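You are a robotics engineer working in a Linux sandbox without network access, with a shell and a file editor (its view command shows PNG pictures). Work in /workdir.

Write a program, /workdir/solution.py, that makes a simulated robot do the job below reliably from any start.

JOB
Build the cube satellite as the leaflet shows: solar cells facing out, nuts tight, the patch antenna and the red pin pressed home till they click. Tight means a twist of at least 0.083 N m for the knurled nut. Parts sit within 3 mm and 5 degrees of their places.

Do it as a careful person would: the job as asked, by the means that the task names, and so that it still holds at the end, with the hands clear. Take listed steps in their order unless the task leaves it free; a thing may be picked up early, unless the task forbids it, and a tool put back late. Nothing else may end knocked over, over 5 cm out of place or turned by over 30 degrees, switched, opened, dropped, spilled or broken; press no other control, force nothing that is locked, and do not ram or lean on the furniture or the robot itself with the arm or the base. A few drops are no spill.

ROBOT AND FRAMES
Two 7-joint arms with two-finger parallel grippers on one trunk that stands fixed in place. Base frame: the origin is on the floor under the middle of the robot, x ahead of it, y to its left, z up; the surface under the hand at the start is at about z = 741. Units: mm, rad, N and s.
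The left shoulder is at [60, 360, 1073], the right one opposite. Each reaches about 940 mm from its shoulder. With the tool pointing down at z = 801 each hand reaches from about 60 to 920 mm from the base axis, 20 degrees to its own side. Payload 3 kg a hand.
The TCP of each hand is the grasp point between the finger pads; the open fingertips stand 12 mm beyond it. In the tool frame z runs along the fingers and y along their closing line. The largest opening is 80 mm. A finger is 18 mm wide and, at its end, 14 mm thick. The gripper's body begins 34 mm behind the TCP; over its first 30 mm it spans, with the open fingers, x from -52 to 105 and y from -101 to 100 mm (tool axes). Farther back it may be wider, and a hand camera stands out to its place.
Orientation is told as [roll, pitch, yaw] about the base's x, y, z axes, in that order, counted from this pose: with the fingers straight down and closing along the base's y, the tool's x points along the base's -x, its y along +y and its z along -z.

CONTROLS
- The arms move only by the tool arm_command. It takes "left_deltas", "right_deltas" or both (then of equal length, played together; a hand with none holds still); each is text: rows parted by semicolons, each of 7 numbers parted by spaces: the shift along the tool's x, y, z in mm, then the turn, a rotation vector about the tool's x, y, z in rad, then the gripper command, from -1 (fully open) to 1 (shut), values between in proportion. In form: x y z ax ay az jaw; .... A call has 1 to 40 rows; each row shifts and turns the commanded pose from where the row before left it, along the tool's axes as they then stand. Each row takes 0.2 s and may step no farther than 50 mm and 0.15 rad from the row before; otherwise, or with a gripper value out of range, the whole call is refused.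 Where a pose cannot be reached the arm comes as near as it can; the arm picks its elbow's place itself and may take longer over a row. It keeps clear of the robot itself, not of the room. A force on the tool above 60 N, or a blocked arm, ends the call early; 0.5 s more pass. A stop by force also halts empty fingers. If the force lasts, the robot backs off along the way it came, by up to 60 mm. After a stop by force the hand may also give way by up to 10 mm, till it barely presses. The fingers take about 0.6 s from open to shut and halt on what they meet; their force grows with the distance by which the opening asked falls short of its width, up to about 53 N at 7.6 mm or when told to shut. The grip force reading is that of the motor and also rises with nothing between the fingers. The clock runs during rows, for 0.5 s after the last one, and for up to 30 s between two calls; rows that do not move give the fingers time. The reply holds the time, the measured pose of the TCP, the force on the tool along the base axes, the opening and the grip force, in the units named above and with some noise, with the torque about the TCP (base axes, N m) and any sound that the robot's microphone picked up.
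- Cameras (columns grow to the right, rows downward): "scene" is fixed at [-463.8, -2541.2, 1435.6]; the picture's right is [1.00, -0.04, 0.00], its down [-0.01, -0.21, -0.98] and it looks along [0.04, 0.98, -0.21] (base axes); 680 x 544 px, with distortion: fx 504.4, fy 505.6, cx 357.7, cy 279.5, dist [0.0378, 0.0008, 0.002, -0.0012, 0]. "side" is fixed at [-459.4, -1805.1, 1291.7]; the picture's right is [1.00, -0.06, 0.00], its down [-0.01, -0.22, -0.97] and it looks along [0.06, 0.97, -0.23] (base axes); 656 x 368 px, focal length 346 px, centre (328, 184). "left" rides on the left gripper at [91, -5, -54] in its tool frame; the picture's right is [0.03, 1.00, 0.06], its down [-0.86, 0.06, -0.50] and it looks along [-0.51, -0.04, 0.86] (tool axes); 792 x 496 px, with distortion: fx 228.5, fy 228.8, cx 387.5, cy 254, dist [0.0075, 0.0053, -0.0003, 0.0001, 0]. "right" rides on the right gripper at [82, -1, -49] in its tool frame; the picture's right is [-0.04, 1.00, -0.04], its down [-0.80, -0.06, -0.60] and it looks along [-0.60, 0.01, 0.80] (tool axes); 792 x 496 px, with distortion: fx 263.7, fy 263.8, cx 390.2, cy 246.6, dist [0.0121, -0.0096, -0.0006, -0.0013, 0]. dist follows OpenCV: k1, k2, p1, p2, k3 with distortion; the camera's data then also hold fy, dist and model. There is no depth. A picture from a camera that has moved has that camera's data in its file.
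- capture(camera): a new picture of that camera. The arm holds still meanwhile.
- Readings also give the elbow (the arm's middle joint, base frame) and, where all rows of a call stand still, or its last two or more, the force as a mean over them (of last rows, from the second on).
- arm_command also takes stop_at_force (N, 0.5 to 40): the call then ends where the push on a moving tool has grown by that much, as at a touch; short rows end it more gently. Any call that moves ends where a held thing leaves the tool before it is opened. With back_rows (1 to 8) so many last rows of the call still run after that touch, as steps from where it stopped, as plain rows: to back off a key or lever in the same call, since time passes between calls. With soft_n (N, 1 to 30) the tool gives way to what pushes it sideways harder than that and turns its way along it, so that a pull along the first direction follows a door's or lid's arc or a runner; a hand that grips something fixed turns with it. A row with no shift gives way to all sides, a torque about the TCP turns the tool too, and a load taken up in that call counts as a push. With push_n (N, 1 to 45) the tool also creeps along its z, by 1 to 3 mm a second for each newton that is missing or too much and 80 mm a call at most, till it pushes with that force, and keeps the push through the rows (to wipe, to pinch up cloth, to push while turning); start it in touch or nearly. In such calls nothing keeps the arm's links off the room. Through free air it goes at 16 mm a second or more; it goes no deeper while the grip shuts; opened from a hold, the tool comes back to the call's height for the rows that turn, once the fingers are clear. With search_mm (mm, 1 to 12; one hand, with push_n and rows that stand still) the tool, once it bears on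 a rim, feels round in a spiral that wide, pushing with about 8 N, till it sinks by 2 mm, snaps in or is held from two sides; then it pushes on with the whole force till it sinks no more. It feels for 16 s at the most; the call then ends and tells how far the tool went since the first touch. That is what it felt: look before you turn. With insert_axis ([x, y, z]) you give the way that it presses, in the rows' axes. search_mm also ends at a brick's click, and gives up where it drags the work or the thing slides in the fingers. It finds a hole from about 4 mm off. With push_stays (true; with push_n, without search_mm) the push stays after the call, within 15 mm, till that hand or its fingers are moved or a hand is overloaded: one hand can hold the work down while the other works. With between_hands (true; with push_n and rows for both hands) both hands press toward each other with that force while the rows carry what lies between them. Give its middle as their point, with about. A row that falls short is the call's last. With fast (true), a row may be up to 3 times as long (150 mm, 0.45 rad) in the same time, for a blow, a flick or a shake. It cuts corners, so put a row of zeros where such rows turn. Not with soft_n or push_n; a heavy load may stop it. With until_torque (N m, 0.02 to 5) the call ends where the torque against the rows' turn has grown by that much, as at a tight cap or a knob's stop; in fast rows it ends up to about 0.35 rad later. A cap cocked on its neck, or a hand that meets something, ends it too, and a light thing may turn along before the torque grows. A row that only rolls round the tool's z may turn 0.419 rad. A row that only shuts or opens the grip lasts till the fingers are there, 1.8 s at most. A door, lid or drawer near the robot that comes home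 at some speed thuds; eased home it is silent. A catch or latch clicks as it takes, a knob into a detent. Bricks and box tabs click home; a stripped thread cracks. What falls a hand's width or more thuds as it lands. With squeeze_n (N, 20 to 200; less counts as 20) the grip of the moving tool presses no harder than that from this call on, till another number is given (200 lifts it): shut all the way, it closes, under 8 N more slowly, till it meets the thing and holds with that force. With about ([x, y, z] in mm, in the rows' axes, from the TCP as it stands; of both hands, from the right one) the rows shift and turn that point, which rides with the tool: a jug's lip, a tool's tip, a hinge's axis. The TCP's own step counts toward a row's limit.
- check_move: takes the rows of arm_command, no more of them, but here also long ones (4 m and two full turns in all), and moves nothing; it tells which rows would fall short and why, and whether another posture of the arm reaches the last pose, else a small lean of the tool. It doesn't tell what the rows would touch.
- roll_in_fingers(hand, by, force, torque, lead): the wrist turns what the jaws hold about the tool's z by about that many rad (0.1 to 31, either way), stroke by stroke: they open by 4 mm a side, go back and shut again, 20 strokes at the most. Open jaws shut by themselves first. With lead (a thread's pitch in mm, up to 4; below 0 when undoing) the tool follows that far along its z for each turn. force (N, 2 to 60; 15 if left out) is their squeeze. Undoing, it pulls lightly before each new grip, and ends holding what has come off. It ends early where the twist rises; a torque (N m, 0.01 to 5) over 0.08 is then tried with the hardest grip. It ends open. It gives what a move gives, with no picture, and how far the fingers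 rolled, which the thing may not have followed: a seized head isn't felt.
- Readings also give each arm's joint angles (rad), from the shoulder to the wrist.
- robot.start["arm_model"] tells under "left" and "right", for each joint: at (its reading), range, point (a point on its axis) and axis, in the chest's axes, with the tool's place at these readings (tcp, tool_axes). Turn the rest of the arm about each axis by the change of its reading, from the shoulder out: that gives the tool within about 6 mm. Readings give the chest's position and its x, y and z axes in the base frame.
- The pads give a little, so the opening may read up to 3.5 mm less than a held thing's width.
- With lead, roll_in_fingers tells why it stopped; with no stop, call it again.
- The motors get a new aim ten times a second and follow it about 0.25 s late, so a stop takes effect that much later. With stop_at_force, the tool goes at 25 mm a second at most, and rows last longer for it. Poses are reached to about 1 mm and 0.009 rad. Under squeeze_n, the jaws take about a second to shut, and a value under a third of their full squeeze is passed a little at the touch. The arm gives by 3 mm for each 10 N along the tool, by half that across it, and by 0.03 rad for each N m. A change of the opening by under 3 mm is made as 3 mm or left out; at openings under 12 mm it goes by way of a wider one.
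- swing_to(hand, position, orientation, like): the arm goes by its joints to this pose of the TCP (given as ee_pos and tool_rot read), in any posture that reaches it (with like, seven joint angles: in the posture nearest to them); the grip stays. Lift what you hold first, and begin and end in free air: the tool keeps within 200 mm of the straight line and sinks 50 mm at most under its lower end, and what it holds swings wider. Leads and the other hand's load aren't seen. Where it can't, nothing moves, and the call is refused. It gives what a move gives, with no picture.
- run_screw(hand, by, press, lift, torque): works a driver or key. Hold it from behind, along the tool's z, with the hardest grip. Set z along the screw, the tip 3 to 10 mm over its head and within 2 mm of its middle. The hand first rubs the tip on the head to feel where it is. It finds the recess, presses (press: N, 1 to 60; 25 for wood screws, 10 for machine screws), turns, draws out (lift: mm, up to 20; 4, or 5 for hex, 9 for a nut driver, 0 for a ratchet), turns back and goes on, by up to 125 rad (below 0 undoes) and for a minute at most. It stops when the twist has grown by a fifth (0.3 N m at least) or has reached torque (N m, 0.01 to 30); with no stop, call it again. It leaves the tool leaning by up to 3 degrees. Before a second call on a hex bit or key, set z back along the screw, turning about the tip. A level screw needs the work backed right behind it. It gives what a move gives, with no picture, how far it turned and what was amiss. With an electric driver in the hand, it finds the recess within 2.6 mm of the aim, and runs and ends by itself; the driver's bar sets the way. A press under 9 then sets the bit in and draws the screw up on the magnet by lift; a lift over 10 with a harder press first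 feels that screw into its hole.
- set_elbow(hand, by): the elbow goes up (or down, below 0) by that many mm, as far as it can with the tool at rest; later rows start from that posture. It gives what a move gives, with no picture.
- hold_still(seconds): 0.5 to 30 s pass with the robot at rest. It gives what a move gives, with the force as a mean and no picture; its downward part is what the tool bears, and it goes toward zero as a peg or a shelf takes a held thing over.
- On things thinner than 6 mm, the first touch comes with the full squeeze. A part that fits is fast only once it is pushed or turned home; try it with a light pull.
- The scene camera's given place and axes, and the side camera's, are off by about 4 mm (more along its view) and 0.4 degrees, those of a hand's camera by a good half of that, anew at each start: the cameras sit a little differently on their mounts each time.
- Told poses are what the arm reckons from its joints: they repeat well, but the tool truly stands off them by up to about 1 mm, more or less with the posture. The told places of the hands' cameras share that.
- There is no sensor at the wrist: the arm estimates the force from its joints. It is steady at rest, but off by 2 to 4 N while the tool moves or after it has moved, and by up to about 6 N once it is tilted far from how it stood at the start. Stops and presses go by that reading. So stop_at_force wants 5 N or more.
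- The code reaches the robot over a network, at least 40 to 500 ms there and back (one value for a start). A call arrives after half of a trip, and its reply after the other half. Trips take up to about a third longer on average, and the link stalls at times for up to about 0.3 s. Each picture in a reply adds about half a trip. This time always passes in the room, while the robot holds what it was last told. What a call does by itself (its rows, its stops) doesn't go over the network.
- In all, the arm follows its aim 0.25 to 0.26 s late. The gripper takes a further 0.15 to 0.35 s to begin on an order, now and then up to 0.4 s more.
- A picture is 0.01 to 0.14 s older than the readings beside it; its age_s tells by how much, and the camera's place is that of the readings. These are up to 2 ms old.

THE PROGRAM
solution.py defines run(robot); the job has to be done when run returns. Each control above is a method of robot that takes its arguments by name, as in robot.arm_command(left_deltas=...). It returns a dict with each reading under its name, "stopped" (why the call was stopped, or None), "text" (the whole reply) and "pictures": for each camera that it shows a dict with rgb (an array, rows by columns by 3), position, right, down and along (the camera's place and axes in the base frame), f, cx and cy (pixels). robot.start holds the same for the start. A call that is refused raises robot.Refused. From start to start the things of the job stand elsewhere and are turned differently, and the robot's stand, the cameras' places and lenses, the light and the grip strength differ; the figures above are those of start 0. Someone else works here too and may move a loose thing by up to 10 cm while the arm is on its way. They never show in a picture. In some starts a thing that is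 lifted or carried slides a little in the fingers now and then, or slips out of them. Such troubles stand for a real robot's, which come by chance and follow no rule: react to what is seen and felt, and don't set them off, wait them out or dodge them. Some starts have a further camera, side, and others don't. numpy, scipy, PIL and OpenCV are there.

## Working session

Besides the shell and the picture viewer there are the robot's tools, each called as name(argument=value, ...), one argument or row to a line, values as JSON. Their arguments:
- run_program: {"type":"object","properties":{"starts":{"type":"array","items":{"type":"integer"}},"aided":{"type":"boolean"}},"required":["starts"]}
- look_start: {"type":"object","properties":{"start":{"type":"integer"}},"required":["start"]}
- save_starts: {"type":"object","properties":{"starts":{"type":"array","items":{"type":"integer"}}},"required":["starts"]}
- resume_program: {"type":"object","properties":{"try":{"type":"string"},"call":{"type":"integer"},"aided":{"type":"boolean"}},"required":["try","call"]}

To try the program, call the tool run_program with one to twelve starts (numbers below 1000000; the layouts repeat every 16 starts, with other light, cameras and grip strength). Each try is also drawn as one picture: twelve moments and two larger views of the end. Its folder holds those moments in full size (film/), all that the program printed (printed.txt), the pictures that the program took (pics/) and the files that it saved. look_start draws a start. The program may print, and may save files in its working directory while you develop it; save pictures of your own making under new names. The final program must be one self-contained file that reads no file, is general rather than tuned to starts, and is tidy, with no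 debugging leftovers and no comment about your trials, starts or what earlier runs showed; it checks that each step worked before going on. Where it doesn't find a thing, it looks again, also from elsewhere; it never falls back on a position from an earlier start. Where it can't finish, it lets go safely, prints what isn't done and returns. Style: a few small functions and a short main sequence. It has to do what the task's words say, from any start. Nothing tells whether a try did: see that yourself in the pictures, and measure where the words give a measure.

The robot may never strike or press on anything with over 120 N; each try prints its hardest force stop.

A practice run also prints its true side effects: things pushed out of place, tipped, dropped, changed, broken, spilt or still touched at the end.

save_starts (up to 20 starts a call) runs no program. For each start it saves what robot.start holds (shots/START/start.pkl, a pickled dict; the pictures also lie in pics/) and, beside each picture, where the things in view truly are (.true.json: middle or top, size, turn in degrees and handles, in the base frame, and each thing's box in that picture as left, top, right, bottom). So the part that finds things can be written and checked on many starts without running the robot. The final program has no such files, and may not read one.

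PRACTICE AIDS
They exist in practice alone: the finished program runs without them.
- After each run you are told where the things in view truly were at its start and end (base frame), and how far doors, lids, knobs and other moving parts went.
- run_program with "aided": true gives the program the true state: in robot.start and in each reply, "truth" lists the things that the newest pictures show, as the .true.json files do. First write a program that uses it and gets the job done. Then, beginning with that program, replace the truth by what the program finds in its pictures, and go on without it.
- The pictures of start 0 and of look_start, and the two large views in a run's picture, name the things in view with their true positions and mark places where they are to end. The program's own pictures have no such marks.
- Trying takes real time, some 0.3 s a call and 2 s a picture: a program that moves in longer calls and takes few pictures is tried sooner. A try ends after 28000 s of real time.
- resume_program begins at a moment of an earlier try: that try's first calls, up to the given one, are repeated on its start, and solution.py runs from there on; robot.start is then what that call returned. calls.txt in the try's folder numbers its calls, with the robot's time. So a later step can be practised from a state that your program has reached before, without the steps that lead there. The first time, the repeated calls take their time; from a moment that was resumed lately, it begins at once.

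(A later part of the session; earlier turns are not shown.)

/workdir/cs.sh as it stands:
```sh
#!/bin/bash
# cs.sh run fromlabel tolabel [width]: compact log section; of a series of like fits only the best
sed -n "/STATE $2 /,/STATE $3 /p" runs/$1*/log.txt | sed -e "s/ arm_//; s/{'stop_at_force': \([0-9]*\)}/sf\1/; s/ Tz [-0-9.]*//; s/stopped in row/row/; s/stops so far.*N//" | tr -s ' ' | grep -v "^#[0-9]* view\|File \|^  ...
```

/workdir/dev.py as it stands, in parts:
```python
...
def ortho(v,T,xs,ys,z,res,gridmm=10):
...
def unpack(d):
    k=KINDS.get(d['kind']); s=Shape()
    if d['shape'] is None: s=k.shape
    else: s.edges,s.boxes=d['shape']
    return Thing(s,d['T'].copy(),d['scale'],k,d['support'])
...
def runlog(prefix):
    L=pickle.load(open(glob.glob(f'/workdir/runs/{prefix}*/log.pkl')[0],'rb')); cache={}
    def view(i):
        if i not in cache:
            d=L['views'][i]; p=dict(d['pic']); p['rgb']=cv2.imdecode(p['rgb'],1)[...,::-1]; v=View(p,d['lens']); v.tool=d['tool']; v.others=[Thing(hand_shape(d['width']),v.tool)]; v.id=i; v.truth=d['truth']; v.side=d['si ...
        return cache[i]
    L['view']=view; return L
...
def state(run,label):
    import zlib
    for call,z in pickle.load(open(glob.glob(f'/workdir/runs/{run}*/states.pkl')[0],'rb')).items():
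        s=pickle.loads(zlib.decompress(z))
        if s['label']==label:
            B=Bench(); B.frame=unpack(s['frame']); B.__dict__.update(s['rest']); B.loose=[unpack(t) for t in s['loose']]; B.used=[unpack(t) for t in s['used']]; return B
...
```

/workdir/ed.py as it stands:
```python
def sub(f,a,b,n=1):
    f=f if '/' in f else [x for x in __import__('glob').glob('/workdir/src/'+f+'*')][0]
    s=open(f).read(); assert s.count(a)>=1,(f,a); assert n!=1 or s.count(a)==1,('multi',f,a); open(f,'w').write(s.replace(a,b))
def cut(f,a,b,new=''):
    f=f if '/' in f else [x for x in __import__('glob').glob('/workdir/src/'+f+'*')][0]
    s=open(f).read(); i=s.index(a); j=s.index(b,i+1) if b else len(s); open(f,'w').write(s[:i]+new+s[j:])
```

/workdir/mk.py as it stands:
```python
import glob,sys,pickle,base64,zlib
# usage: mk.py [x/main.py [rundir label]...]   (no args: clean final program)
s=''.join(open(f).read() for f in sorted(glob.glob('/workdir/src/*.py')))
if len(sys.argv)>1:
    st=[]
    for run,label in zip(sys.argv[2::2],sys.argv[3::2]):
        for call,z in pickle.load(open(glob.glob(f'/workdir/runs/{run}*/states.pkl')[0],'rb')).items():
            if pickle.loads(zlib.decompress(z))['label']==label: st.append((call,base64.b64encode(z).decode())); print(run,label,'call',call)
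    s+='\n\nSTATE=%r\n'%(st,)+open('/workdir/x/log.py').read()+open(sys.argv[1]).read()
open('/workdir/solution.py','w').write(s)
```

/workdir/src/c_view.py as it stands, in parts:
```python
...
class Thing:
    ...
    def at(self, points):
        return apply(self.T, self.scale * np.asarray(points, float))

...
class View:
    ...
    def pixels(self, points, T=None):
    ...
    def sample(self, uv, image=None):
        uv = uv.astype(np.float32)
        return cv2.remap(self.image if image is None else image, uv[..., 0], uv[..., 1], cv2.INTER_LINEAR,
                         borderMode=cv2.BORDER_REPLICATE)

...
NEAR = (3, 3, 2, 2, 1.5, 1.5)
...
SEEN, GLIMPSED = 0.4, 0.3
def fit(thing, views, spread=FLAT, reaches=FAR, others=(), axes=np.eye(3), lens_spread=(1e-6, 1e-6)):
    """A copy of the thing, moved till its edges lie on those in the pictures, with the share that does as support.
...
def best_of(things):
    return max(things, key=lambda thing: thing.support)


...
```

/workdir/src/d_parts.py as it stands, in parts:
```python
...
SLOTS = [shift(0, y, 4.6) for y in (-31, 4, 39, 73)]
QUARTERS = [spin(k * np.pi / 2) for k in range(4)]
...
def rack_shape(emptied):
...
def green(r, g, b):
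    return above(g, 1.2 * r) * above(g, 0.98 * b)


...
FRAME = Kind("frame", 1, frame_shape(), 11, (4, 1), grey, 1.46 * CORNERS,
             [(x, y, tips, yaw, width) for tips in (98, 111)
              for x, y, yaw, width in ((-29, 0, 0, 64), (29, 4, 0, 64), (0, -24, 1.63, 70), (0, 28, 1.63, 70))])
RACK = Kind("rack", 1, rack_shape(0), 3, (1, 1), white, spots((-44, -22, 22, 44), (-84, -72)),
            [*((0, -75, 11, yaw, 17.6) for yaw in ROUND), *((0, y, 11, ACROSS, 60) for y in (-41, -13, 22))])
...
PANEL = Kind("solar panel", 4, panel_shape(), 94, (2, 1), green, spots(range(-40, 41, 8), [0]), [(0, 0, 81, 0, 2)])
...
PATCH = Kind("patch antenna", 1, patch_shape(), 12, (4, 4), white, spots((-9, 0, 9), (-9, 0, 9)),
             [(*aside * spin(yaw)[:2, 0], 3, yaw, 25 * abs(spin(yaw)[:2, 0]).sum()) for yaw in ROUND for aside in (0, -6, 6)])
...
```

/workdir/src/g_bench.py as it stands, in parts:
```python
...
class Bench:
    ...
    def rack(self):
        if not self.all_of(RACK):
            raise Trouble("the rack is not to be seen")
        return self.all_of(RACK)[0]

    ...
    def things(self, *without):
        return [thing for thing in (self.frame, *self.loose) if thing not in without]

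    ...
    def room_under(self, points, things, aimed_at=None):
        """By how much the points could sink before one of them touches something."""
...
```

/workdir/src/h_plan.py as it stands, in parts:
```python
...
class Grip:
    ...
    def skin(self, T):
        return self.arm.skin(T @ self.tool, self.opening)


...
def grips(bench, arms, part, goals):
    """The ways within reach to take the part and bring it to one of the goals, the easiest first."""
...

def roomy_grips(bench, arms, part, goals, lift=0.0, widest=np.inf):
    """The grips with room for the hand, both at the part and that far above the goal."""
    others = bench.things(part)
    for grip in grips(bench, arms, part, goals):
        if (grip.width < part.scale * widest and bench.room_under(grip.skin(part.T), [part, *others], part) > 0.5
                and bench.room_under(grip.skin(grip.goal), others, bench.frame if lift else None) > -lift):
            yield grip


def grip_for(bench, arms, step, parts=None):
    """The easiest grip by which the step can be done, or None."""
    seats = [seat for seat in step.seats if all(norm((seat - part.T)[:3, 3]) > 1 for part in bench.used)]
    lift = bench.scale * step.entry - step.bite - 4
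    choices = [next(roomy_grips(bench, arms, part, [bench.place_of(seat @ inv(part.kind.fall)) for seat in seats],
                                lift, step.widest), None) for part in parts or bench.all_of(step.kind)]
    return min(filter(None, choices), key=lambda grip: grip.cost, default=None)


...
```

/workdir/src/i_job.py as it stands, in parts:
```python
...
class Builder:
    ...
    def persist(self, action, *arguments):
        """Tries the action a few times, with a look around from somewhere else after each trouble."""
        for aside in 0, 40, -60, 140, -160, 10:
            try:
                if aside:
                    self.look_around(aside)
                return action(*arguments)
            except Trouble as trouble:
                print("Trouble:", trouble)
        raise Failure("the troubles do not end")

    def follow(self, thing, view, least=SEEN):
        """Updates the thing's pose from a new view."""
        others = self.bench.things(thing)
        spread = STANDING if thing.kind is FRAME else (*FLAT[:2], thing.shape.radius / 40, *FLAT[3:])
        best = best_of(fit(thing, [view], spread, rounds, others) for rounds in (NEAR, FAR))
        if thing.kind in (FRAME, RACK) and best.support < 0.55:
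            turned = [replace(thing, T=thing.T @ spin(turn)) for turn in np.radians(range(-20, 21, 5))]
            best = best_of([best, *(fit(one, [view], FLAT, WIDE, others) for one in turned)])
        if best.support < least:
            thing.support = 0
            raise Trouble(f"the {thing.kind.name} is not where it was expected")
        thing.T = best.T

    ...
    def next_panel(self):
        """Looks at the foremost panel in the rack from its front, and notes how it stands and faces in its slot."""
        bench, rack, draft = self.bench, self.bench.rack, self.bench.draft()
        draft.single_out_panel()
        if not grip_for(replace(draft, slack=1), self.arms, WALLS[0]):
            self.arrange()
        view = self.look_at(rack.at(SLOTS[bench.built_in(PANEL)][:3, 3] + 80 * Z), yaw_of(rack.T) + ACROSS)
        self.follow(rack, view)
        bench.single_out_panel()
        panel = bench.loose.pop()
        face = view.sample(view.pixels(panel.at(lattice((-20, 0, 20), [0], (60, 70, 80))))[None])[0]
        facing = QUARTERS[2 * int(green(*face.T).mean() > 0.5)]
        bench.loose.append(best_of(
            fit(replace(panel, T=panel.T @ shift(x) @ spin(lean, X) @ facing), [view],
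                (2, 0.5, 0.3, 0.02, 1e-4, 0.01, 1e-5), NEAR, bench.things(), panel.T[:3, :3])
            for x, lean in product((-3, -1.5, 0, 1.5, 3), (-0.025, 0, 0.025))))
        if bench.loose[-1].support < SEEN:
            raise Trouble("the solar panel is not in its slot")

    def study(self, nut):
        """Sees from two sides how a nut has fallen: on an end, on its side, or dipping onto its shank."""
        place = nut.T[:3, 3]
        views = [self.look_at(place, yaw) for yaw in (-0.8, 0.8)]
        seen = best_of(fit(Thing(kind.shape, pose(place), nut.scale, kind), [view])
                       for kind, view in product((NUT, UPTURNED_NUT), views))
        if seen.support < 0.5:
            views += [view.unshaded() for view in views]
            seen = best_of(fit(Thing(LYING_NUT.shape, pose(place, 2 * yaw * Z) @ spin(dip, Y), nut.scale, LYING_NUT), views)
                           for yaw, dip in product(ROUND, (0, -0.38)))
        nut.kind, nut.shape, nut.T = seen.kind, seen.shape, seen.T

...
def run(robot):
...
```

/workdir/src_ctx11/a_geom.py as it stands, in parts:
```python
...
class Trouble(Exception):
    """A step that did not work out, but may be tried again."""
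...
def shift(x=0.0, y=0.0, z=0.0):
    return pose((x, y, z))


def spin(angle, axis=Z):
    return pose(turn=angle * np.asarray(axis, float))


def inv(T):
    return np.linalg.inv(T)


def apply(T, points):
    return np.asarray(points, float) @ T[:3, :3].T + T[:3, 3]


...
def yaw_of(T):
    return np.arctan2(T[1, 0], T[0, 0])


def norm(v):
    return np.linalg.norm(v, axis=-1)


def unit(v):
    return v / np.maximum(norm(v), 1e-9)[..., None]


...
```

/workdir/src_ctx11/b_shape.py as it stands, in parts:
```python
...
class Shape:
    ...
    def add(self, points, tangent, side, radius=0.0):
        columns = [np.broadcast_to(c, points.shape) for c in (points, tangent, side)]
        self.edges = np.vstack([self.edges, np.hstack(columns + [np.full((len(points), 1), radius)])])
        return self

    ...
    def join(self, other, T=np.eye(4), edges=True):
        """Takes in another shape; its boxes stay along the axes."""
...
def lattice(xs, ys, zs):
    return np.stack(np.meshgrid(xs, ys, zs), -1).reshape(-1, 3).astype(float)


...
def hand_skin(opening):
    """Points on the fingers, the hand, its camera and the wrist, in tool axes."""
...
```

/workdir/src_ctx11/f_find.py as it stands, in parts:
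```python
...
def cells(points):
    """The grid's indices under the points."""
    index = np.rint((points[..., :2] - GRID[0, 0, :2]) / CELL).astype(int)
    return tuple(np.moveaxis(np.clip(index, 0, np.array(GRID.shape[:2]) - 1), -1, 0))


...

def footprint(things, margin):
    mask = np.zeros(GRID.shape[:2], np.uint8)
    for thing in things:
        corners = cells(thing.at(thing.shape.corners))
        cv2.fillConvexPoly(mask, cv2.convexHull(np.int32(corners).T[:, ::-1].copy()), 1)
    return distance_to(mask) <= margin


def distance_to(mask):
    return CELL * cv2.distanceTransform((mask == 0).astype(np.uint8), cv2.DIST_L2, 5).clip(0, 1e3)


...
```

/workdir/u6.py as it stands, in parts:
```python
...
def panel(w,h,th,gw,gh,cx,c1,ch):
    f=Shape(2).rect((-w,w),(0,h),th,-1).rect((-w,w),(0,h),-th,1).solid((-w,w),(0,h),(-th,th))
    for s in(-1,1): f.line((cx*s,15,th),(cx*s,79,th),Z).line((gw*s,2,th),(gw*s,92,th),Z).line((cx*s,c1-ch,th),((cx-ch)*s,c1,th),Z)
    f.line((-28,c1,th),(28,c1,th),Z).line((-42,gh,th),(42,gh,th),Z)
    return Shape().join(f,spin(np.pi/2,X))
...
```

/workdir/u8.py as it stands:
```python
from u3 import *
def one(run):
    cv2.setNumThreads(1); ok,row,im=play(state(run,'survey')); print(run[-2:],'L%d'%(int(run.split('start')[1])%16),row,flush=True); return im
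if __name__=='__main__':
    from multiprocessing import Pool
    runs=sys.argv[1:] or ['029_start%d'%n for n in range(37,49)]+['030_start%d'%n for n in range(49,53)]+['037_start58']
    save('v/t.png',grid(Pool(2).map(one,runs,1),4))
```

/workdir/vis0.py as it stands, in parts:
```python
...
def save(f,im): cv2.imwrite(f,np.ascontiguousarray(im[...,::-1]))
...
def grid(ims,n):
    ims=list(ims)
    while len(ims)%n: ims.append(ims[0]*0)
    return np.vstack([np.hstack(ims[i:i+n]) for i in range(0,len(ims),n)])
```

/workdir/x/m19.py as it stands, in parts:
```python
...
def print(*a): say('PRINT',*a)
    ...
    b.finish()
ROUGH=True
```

View /workdir/v/t.png

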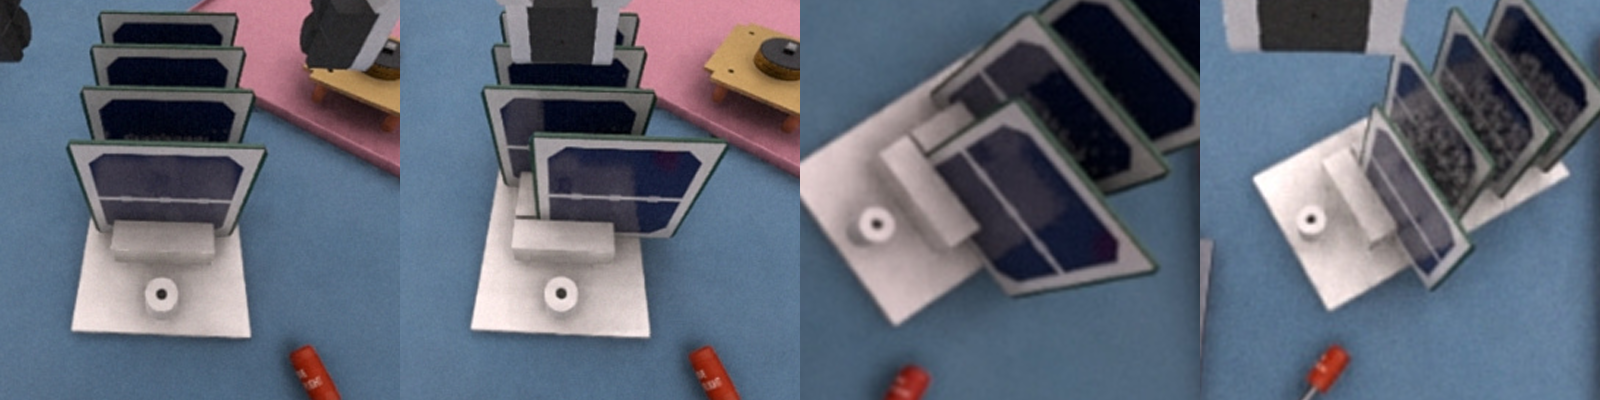

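```bash
cd /workdir; export OMP_NUM_THREADS=1; cat > t11.py <<'E'
from dev import *
ims=[]
for n in (92,95,96,107,108,94,97,98,99,100,101,102):
    L=runlog(f'043_start{n}'); B=state(f'043_start{n}','survey')
    t=next((t for v in L['views'] for t in v['truth'] or [] if 'black' in t['name']),None)
    if t is None: continue
    if n==92: print(t)
    T=shift(*t['centre'])@spin(np.radians(t['yaw'])); sx,sy=np.array(t['size'][:2])/2
    standing=footprint([th for th in B.things() if th.T[2,3]<B.table+2],4); ins=distance_to(B.bare|standing|~B.mat)
    s=np.linspace(-.8,.8,17); out=[]
    for P in (np.c_[s*0+sx,s*sy,0*s],np.c_[s*0-sx,s*sy,0*s],np.c_[s*sx,0*s+sy,0*s],np.c_[s*sx,0*s-sy,0*s]):
        nrm=unit(P.mean(0)); v=ins[cells(apply(T,P-10*nrm))]-10; out.append('%4d:%4.1f..%4.1f'%(np.degrees(np.arctan2(*(T[:2,:2]@nrm[:2])[::-1])),np.median(v),v.max()))
    print(n,*out)
    if n==92:
        v=L['view'](79); ims.append(ortho(v,T,(-130,130),(-130,130),5.5,3.5))
save('v/t.png',ims[0])
E
python3 t11.py; grep -h -A14 "^ROUGH [0-9]" runs/043*/log.txt | grep "ROUGH\|squeeze\|follow patch" | sed 's/.*\] *w /w /; s/.*Tz [-0-9.]* //; s/.*sup \(....\).*moved.*\[\(.*\)\]/s\1 \2/' | tr -s ' ' | tr '\n' ' ' | sed 's/ROUGH \([0-9]\)/\n\1/g' | cut -c1-230
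```

```text
100  -48: 4.0.. 5.6  132: 1.2.. 1.2   42:-0.0.. 2.8 -138: 0.8.. 1.2

34.2 [ 0. 0. 16.08] [ 0.14 0.08 -0.99] s0.88 0. -0. 0.5 s0.88 0. -0. 0.5 w 30.7 37.1 q0.9,0.5  s0.90 0. -0. 0.65 
30.6 [-1.52 5.69 14.94] [ 0. -0. -1.] s0.67 -0. -0. 0.02 s0.67 -0. -0. 0.04 w 26.6 37.4 q0.8,0.5  
34.2 [-2.94 5.1 14.94] [ 0. -0. -1.] s0.81 -0. -0. -0.48 s0.81 -0. -0. -0.48 w 28.9 37.1 q0.8,0.6  s0.80 -0. -0. 5.62 
30.6 [ 0. 0. 14.8] [-0. -0. -1.] s0.71 -0. 0. -1.05 s0.71 -0. 0. -1.04 w 22.5 41.0 q0.7,0.2  
34.2 [ 0. 0. 17.65] [ 0.35 -0.61 -0.71] s0.90 0. -0. -0.54 s0.91 0. -0. -0.56 w 30.2 40.9 q0.8,0.6  s0.89 0. -0. 1.28 
35.4 [ 4.1 4.1 14.9] [ 0. 0. -1.] s0.88 0. -0. -0.24 s0.88 0. -0. -0.24 w 33.1 62.9 q0.8,-0.6  
34.2 [ 0. 0. 17.7] [-0.39 0.23 -0.89] s0.03 -0. -0. 0.02 s0.11 0. 0. -4.07 ROUGH trouble the patch antenna is not where it was expected 
30.6 [ 1.52 -5.67 16.2 ] [ 0.04 -0.15 -0.99] s0.82 0. 0. 0.22 s0.82 0. 0. 0.22 w 23.6 59.9 q0.5,-0.1  
34.2 [ 2.94 -5.09 14.94] [ 0. -0. -1.] s0.72 -0. -0. -0.38 s0.72 -0. -0. -0.38 w 23.8 59.7 q0.6,0.0  s0.10 0. 0. -1.72 
34.2 [ 0. 0. 14.89] [ 0. 0. -1.] s0.87 -0. -0. 0.5 s0.87 -0. -0. 0.5 w 31.6 39.6 q0.8,-0.1  s0.87 -0. -0. 0.05 
35.4 [ 0. 0. 14.89] [-0. -0. -1.] s0.82 -0. 0. 0.16 s0.81 -0. 0. 0.16 w 32.8 40.3 q0.9,0.3  s0.79 -0. 0. 0.2 Traceback (most recent call last):
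  File "/workdir/t11.py", line 16, in <module>
    save('v/t.png',ims[0])
                   ~~~^^^
IndexError: list index out of range
```

View /workdir/v/t.png

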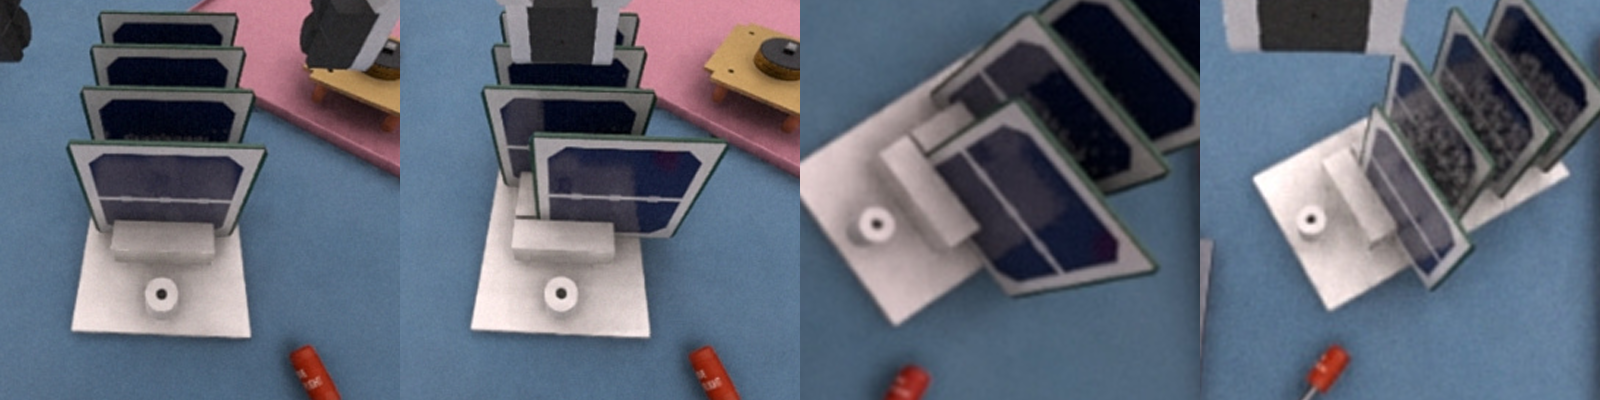

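```bash
cd /workdir; export OMP_NUM_THREADS=1; cat > t11.py <<'E'
from dev import *
ims=[]
for n in (92,95,96,107,108,97):
    L=runlog(f'043_start{n}'); B=state(f'043_start{n}','survey')
    f=[f for f in L['fits'] if f['who']=='follow' and f['thing']['kind']=='patch antenna' and f['thing']['support']>.5][0]
    v=L['view'](f['views'][0]); c=f['thing']['T'][:3,3]; T=shift(c[0],c[1],B.table)
    im=ortho(v,T,(-50,50),(-50,50),11,4,0)
    u,w=np.meshgrid(np.arange(-50,50,.25),np.arange(50,-50,-.25)); g=B.ground[cells(apply(T,np.stack([u,w,0*u],-1)))]
    m=(g==11); im=(255*(im/255.)**.6).astype(np.uint8); im[m^ndimage.binary_erosion(m,border_value=1)]=(255,0,0)
    W=L['views'][f['views'][0]]['width']-22
    for s in (-1,1):
        p=apply(v.tool,[(-9,s*W/2,0),(9,s*W/2,0),(9,s*(W/2+14),0),(-9,s*(W/2+14),0)])-T[:3,3]
        cv2.polylines(im,[np.int32(np.c_[(p[:,0]+50)*4,(50-p[:,1])*4])],True,(0,255,0))
    ims.append(im)
save('v/t.png',grid(ims,3))
E
python3 t11.py
```

```text
(no output)
```

View /workdir/v/t.png

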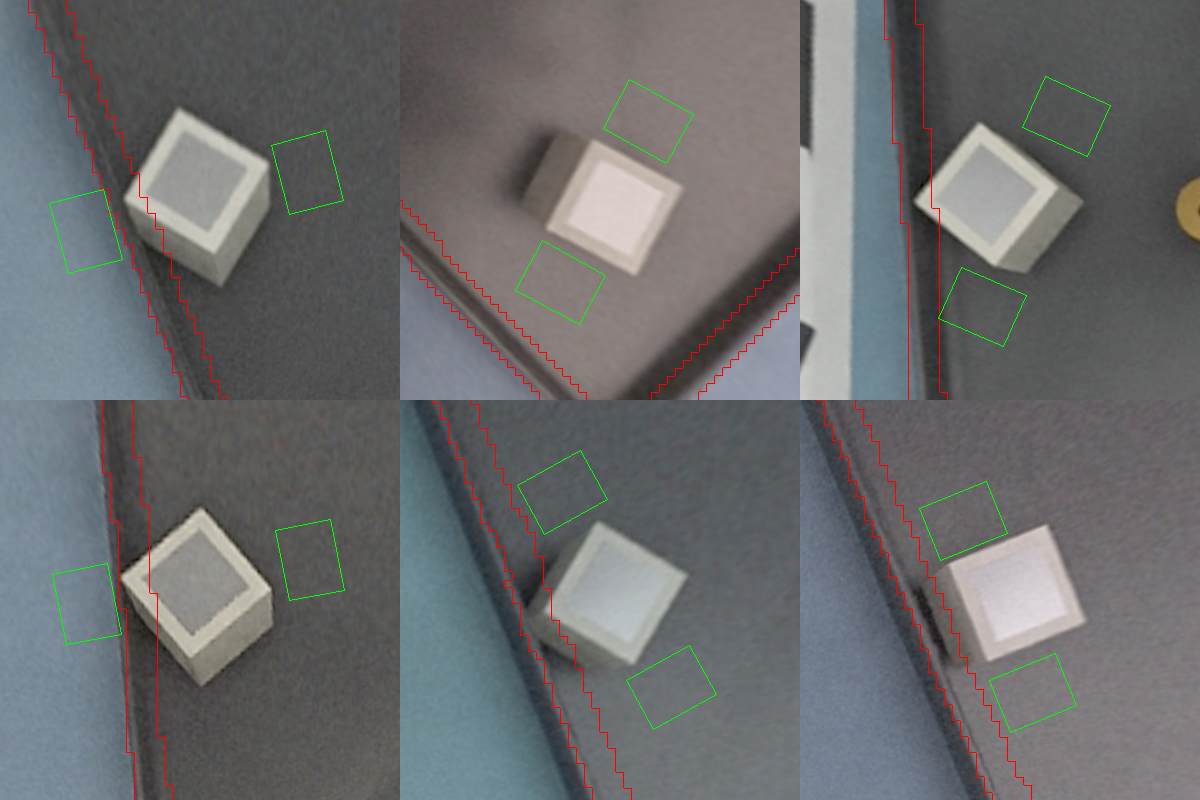

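```bash
cd /workdir; export OMP_NUM_THREADS=1; python3 - <<'E'
from ed import *
cut('h_','def roomy_grips','def grip_for','''def roomy_grips(bench, arms, part, goals, lift=0.0, widest=np.inf):
    """The grips with no rim between the fingers, and with room for the hand at the part and that far above the goal."""
    others = bench.things(part)
    for grip in grips(bench, arms, part, goals):
        if (grip.width < part.scale * widest
                and bench.room_under(apply(part.T @ grip.tool, hand_skin(grip.width - 10)), []) > 0.5
                and bench.room_under(grip.skin(part.T), [part, *others], part) > 0.5
                and bench.room_under(grip.skin(grip.goal), others, bench.frame if lift else None) > -lift):
            yield grip


''')
sub('i_',"if thing.kind in (FRAME, RACK) and best.support < 0.55:","if thing.kind in (FRAME, RACK, PATCH) and best.support < 0.55:")
cut('i_',"        panel = bench.loose.pop()\n","    def study",'''        panel = panel_in_slot(bench.loose.pop(), view, bench.things())
        if panel.support < SEEN:
            raise Trouble("the solar panel is not in its slot")
        bench.loose.append(panel)

''')
sub('f_',"def footprint(things, margin):",'''def panel_in_slot(panel, view, others):
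    """The panel as it is seen to stand along its slot, to lean and to face."""
    tries = []
    for x, lean in product(np.arange(-42, 43, 1.5), (-0.025, 0, 0.025)):
        one = replace(panel, T=panel.T @ shift(x) @ spin(lean, X))
        face = view.sample(view.pixels(one.at(lattice((-20, 0, 20), [0], (60, 70, 80))))[None])[0]
        one.T = one.T @ QUARTERS[2 * int(green(*face.T).mean() > 0.5)]
        tries.append(fit(one, [view], (2, 0.5, 0.3, 0.02, 1e-4, 0.01, 1e-5), NEAR, others, panel.T[:3, :3]))
    return best_of(tries)


def footprint(things, margin):''')
E
cat > t12.py <<'E'
from dev import *
import time
def one(run):
    cv2.setNumThreads(1)
    L=runlog(run); G={}; out=[]
    for f in L['fits']:
        if f['who']=='follow' and f['thing']['kind']=='rack': rack=f['thing']
        if f['who']=='next_panel': G.setdefault(f['views'][0],[rack]).append(f)
    k=0
    for vi,(rack,*fs) in G.items():
        old=max(fs,key=lambda f:f['thing']['support'])['thing']; rack=unpack(rack)
        k=int(np.argmin([norm(rack.at(s[:3,3])-old['T'][:3,3]) for s in SLOTS])); rack.shape=rack_shape(k+1)
        p=Thing(PANEL.shape,rack.T@shift(*rack.scale*SLOTS[k][:3,3]),rack.scale,PANEL); t=time.time()
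        new=panel_in_slot(p,L['view'](vi),[rack]); e=inv(old['T'])@new.T
        out.append('%.2f>%.2f %.1f %d'%(old['support'],new.support,e[0,3],np.degrees(yaw_of(e))))
    print(run[-3:],' | '.join(out),'%.1fs'%(time.time()-t),flush=True)
from multiprocessing import Pool
Pool(2).map(one,[d[5:] for d in sorted(glob.glob('runs/043*')+glob.glob('runs/040*'))],1)
E
python3 t12.py; for d in runs/0[234]*; do [ -f $d/log.txt ] && awk '/squeeze_n.: 200/{match($0,/ w [0-9.]+/); w=substr($0,RSTART+3,RLENGTH-3)+0; if(w>0.3&&w<2.6) print "grip"} /held thing left/{if(w>0.3&&w<2.6) print "slip",FILENAME,$1}' $d/log.txt; done | sort | uniq -c
```

```text
t68 0.81>0.82 0.0 0 | 0.83>0.83 0.0 0 | 0.82>0.82 -0.0 0 | 0.86>0.86 0.1 0 2.6s
t79 0.81>0.81 0.0 0 | 0.77>0.78 -0.0 0 | 0.77>0.77 -0.0 0 | 0.85>0.85 -0.0 0 2.9s
t80 0.84>0.84 0.0 0 | 0.78>0.78 0.0 0 | 0.79>0.79 0.0 0 | 0.72>0.72 0.0 0 2.5s
t81 0.73>0.72 -0.0 0 | 0.72>0.72 0.0 0 | 0.71>0.71 0.0 0 | 0.71>0.70 0.0 0 2.6s
t82 0.73>0.73 -0.1 0 | 0.72>0.72 -0.0 0 | 0.74>0.74 0.0 0 | 0.64>0.64 0.0 0 2.7s
t83 0.85>0.84 -0.0 0 | 0.84>0.84 -0.0 0 | 0.82>0.82 0.0 0 | 0.85>0.85 -0.0 0 2.8s
t84 0.78>0.78 -0.0 0 | 0.75>0.76 0.0 0 | 0.77>0.76 -0.0 0 | 0.84>0.84 -0.0 0 2.5s
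t85 0.79>0.80 0.0 0 | 0.80>0.80 0.0 0 | 0.79>0.79 0.0 0 | 0.83>0.83 0.0 0 2.9s
t86 0.83>0.83 -0.0 0 | 0.78>0.77 -0.0 0 | 0.79>0.79 0.0 0 | 0.88>0.88 -0.0 0 2.4s
t87 0.65>0.63 0.0 0 | 0.62>0.64 0.0 0 | 0.63>0.63 -0.0 0 | 0.71>0.70 -0.0 0 2.6s
t88 0.78>0.78 0.0 0 | 0.77>0.77 0.0 0 | 0.78>0.77 0.0 0 | 0.83>0.83 -0.0 0 2.4s
t89 0.79>0.41 7.7 14 | 0.75>0.70 0.0 0 | 0.75>0.75 0.0 0 | 0.64>0.63 -0.0 0 2.6s
100 0.83>0.84 0.0 0 | 0.73>0.73 -0.0 0 | 0.73>0.71 0.0 0 | 0.79>0.78 0.2 0 3.0s
101 0.78>0.78 -0.0 0 | 0.75>0.75 -0.0 0 | 0.69>0.69 -0.1 0 | 0.65>0.66 0.0 0 2.5s
102 0.77>0.78 -0.0 0 | 0.76>0.76 -0.0 0 | 0.86>0.85 -0.0 0 | 0.90>0.90 -0.0 0 2.5s
107 0.79>0.80 0.0 0 | 0.79>0.80 0.1 0 | 0.80>0.80 0.1 0 | 0.83>0.84 -0.0 0 2.6s
108 0.78>0.78 -0.0 0 | 0.78>0.78 -0.0 0 | 0.76>0.76 0.0 0 | 0.73>0.73 -0.0 0 2.8s
t92 0.76>0.76 0.0 0 | 0.78>0.78 0.0 0 | 0.77>0.78 0.0 0 | 0.71>0.71 -0.0 0 2.5s
t94 0.88>0.88 0.0 0 | 0.81>0.81 0.0 0 | 0.85>0.84 0.2 0 | 0.87>0.87 -0.0 0 2.5s
t95 0.80>0.81 0.0 0 | 0.79>0.79 0.0 0 | 0.77>0.78 -0.0 0 | 0.79>0.78 -0.0 0 2.8s
t96 0.75>0.75 0.0 0 | 0.73>0.73 -0.0 0 | 0.78>0.79 0.0 0 | 0.83>0.83 0.0 0 2.6s
t97 0.70>0.70 -0.0 0 | 0.58>0.54 -0.3 0 | 0.65>0.66 -0.0 0 | 0.75>0.75 0.0 0 2.5s
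t98 0.69>0.69 -0.0 0 | 0.75>0.74 -0.0 0 | 0.77>0.76 -0.0 0 | 0.87>0.86 -0.0 0 2.4s
t99 0.80>0.81 -0.0 0 | 0.26>0.76 24.8 0 | 0.24>0.76 27.9 0 | 0.25>0.76 23.3 0 | 0.25>0.75 23.2 0 | 0.25>0.75 23.3 0 2.8s
    310 grip
      1 slip runs/037_start59/log.txt #273
      1 slip runs/037_start59/log.txt #307
      1 slip runs/043_start99/log.txt #223
```

```bash
cd /workdir; export OMP_NUM_THREADS=1; python3 - <<'E'
from ed import *
sub('i_',"for aside in 0, 40, -60, 140, -160, 10:","for aside in 0, 40, -60, 140, -160, 10, 90, -20:")
E
./cs.sh 043_start107 step15 step16 150 | head -12; ./cs.sh 043_start95 survey arranged 150 | head -16; python3 - <<'E'
from dev import *
ims=[]
n=107;L=runlog(f'043_start{n}'); B=state(f'043_start{n}','survey'); seen=set()
for f in [f for f in L['fits'] if f['who']=='follow' and f['thing']['kind']=='red pin']:
    if f['views'][0] in seen: continue
    seen.add(f['views'][0])
    v=L['view'](f['views'][0]); c=f['thing']['T'][:3,3]; T=shift(c[0],c[1],B.table)
    im=ortho(v,T,(-50,50),(-50,50),11,4,0)
    u,w=np.meshgrid(np.arange(-50,50,.25),np.arange(50,-50,-.25)); g=B.ground[cells(apply(T,np.stack([u,w,0*u],-1)))]
    m=(g==11); im=(255*(im/255.)**.6).astype(np.uint8); im[m^ndimage.binary_erosion(m,border_value=1)]=(255,0,0)
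    W=L['views'][f['views'][0]]['width']-22
    for s in (-1,1):
        p=apply(v.tool,[(-9,s*W/2,12),(9,s*W/2,12),(9,s*(W/2+14),12),(-9,s*(W/2+14),12)])-T[:3,3]
        cv2.polylines(im,[np.int32(np.c_[(p[:,0]+50)*4,(50-p[:,1])*4])],True,(0,255,0))
    ims.append(im)
save('v/t.png',grid(ims[:3],3))
E
```

```text
=== STATE step15 call 326 t 697.3 755.5 real 1009
#327 r [ 704.5 11.9 1000.2] F [-0.2 0.9 1.8] w 79.7 0.1 q0.7,-0.4 
#328 r [ 419.3 -480.5 1079.6] F [ 0.4 1.3 -0.5] w 79.7 0.1 q-0.7,-0.7 
#329 l [832.8 147.1 806.9] F [ 0. -0.4 -0.4] w 43.9 0.0 q1.1,0.1 
 fit 423 follow red pin [72] sup 0.62 at [845.52 147.31 748.25] -3.1 moved [ 0.11 1.67 -0.01] [-0. 0. 2.15]
#331 l [833.3 148.4 788.4] F [-1.1 -2.4 0.2] w 22.1 0.1 q1.1,0.1 
#332 l sf10 [833.9 148.4 773.6] F [ 0. -0.5 -1.2] w 22.1 0.0 q1.2,0.1 row 2 (left hand): FORCE
PRINT Trouble: the fingers met something at the red pin
#333 l [710.5 408.6 991.3] F [ 0.4 -2.8 -0.7] w 22.1 0.1 q0.6,0.0 
#335 l [ 706.2 128.5 1010.5] F [-0.2 -1.4 1.1] w 22.1 0.2 q0.7,0.2 
#337 l [ 419.7 479.2 1079. ] F [ 0.2 -2.7 -0.3] w 22.1 0.0 q-0.5,-0.2 
#338 r [ 696.7 -287.1 987. ] F [-2.5 0.7 0.8] w 79.7 0.1 q0.7,-0.7 
=== STATE survey call 31 t 55.4 40.4 real 226
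#32 l [705.8 14.3 802.8] F [-0.6 -1.5 1.5] w 72.9 0.1 q1.0,0.5 
 fit 5 follow red pin [16] sup 0.60 at [708.2 14.42 744.48] -63.7 moved [ 0.37 1.42 -0.1 ] [-0. 0. 1.1]
#34 l [708.2 14.4 782.4] F [-1.4 -1.4 1.9] w 51.0 0.0 q1.0,0.5 
#35 l sf10 [708. 14. 757.9] F [-1. -0.6 3.2] w 51.0 0.1 q1.1,0.4 
#36 l {'squeeze_n': 200} [708. 14.1 758. ] F [-1.1 -0.5 3.1] w 41.7 43.7 q1.1,0.4 
#37 l [620.7 170.3 777.3] F [-2. -0.7 -0.1] w 41.7 44.1 q0.6,-0.1 
#38 l sf10 [620.8 169.9 758. ] F [-2.1 -0.6 2.9] w 41.7 43.7 q0.7,-0.1 
#39 l [620.7 169.9 758. ] F [-2.2 -0.6 2.4] w 50.7 0.0 q0.7,-0.1 
#40 l [620.5 170.3 808.4] F [-2.2 -0.2 1. ] w 50.7 0.1 q0.6,-0.1 
#41 l [620.6 170.4 808.3] F [-2.4 -0.1 0.9] w 79.7 0.0 q0.6,-0.1 
 fit 7 follow red pin [17] sup 0.59 at [617.96 168.98 744.54] 115.8 moved [-0.06 2.28 -0.11] [-0. -0. 0.53]
#43 l [ 620.3 170.4 1000.4] F [-0.8 -1.1 0.4] w 79.7 0.0 q0.2,-0.2 
#44 l [ 420.9 479.4 1080.3] F [-1.7 -0.3 1.4] w 79.7 0.0 q-0.6,-0.5 
#45 r [ 625.2 -160.3 897. ] F [ 1.9 -0.7 0.1] w 79.9 0.1 q0.4,0.2 
 fit 9 follow frame [18] sup 0.70 at [ 625.98 -138.16 744.73] 1.0 moved [ 0.56 -0.77 0.08] [-0. 0. -0.05]
```

View /workdir/v/t.png

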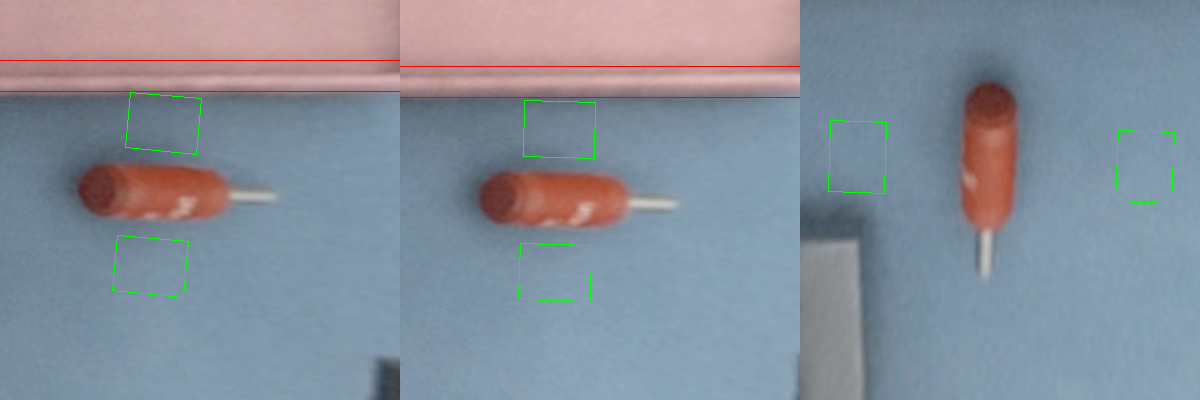

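```bash
cd /workdir; export OMP_NUM_THREADS=1; sed -i 's/^ROUGH=True/ROUGH=False/' x/m19.py; python3 u8.py $(ls runs | grep "^043") 029_start39 029_start40 029_start41 029_start42 029_start45 2>&1 | cut -c1-130; python3 mk.py x/m19.py
```

```text
00 L4 5s [617. 725.] >fra l3 >rac r14 | <rac r8 >red r2 re:r13 6s
02 L6 8s [712. 722.] >fra l3 >red r11 >fra l3 | ba:l5 co:l10 >red r2 re:l13 12s
01 L5 17s [657. 730.] >red r2 >rac l19 >fra l3 | <rac r4 >red l2 re:l13 19s
07 L11 6s [689. 729.] >rac r12 >fra l3 | ENDS sp:r5 <rac r4 >red l4 re:l13 >pat r2 8s
92 L12 19s [583. 736.] >spa r1 >fra l3 >rac r14 | <rac r5 re:r12 >pat r2 21s
08 L12 27s [583. 736.] >spa r1 >fra l3 >rac r13 | <rac r5 re:r12 >pat r2 28s
94 L14 6s [732. 702.] >red r2 >rac r12 >fra l16 | <rac r4 >red r2 re:r13 7s
95 L15 39s [694. 724.] >red l2 >fra r3 >rac r12 >fra l3 | ENDS sp:l9 <rac r5 >red l4 re:l13 >pat l2 41s
97 L1 29s [682. 650.] >fra r3 >rac r12 >fra r3 | ba:l11 <rac l9 >red l2 re:l13 30s
98 L2 8s [707. 727.] >rac r12 >fra l6 | ba:l14 co:l4 <rac r4 >red l2 re:l13 9s
96 L0 75s [677. 655.] >spa r4 >fra l4 >rac r12 >fra l3 | ba:l13 ENDS sp:r6 <rac r7 >red r3 re:r13 pa:r12 77s
99 L3 7s [649. 742.] >fra l3 >rac l12 >fra l3 | <rac r4 >red r2 re:r13 10s
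39 L7 17s [686. 696.] >fra l3 >rac l14 >fra l3 | <rac r10 >red r4 re:r13 18s
40 L8 12s [690. 710.] >red l2 >rac r12 >fra l4 | ENDS sp:r4 <rac r6 >red l4 re:r13 13s
42 L10 6s [662. 724.] >rac r12 >fra l3 | <rac r4 >rac r4 >red r11 re:r12 <<rac r4 7s
41 L9 27s [723. 692.] >fra r3 >rac r12 >fra l3 | <rac r5 >red l15 re:l13 29s
45 L13 24s [695. 705.] >fra r3 >red l11 >rac r12 >fra r3 | ENDS sp:r4 <rac r5 >red l5 re:r12 26s
```

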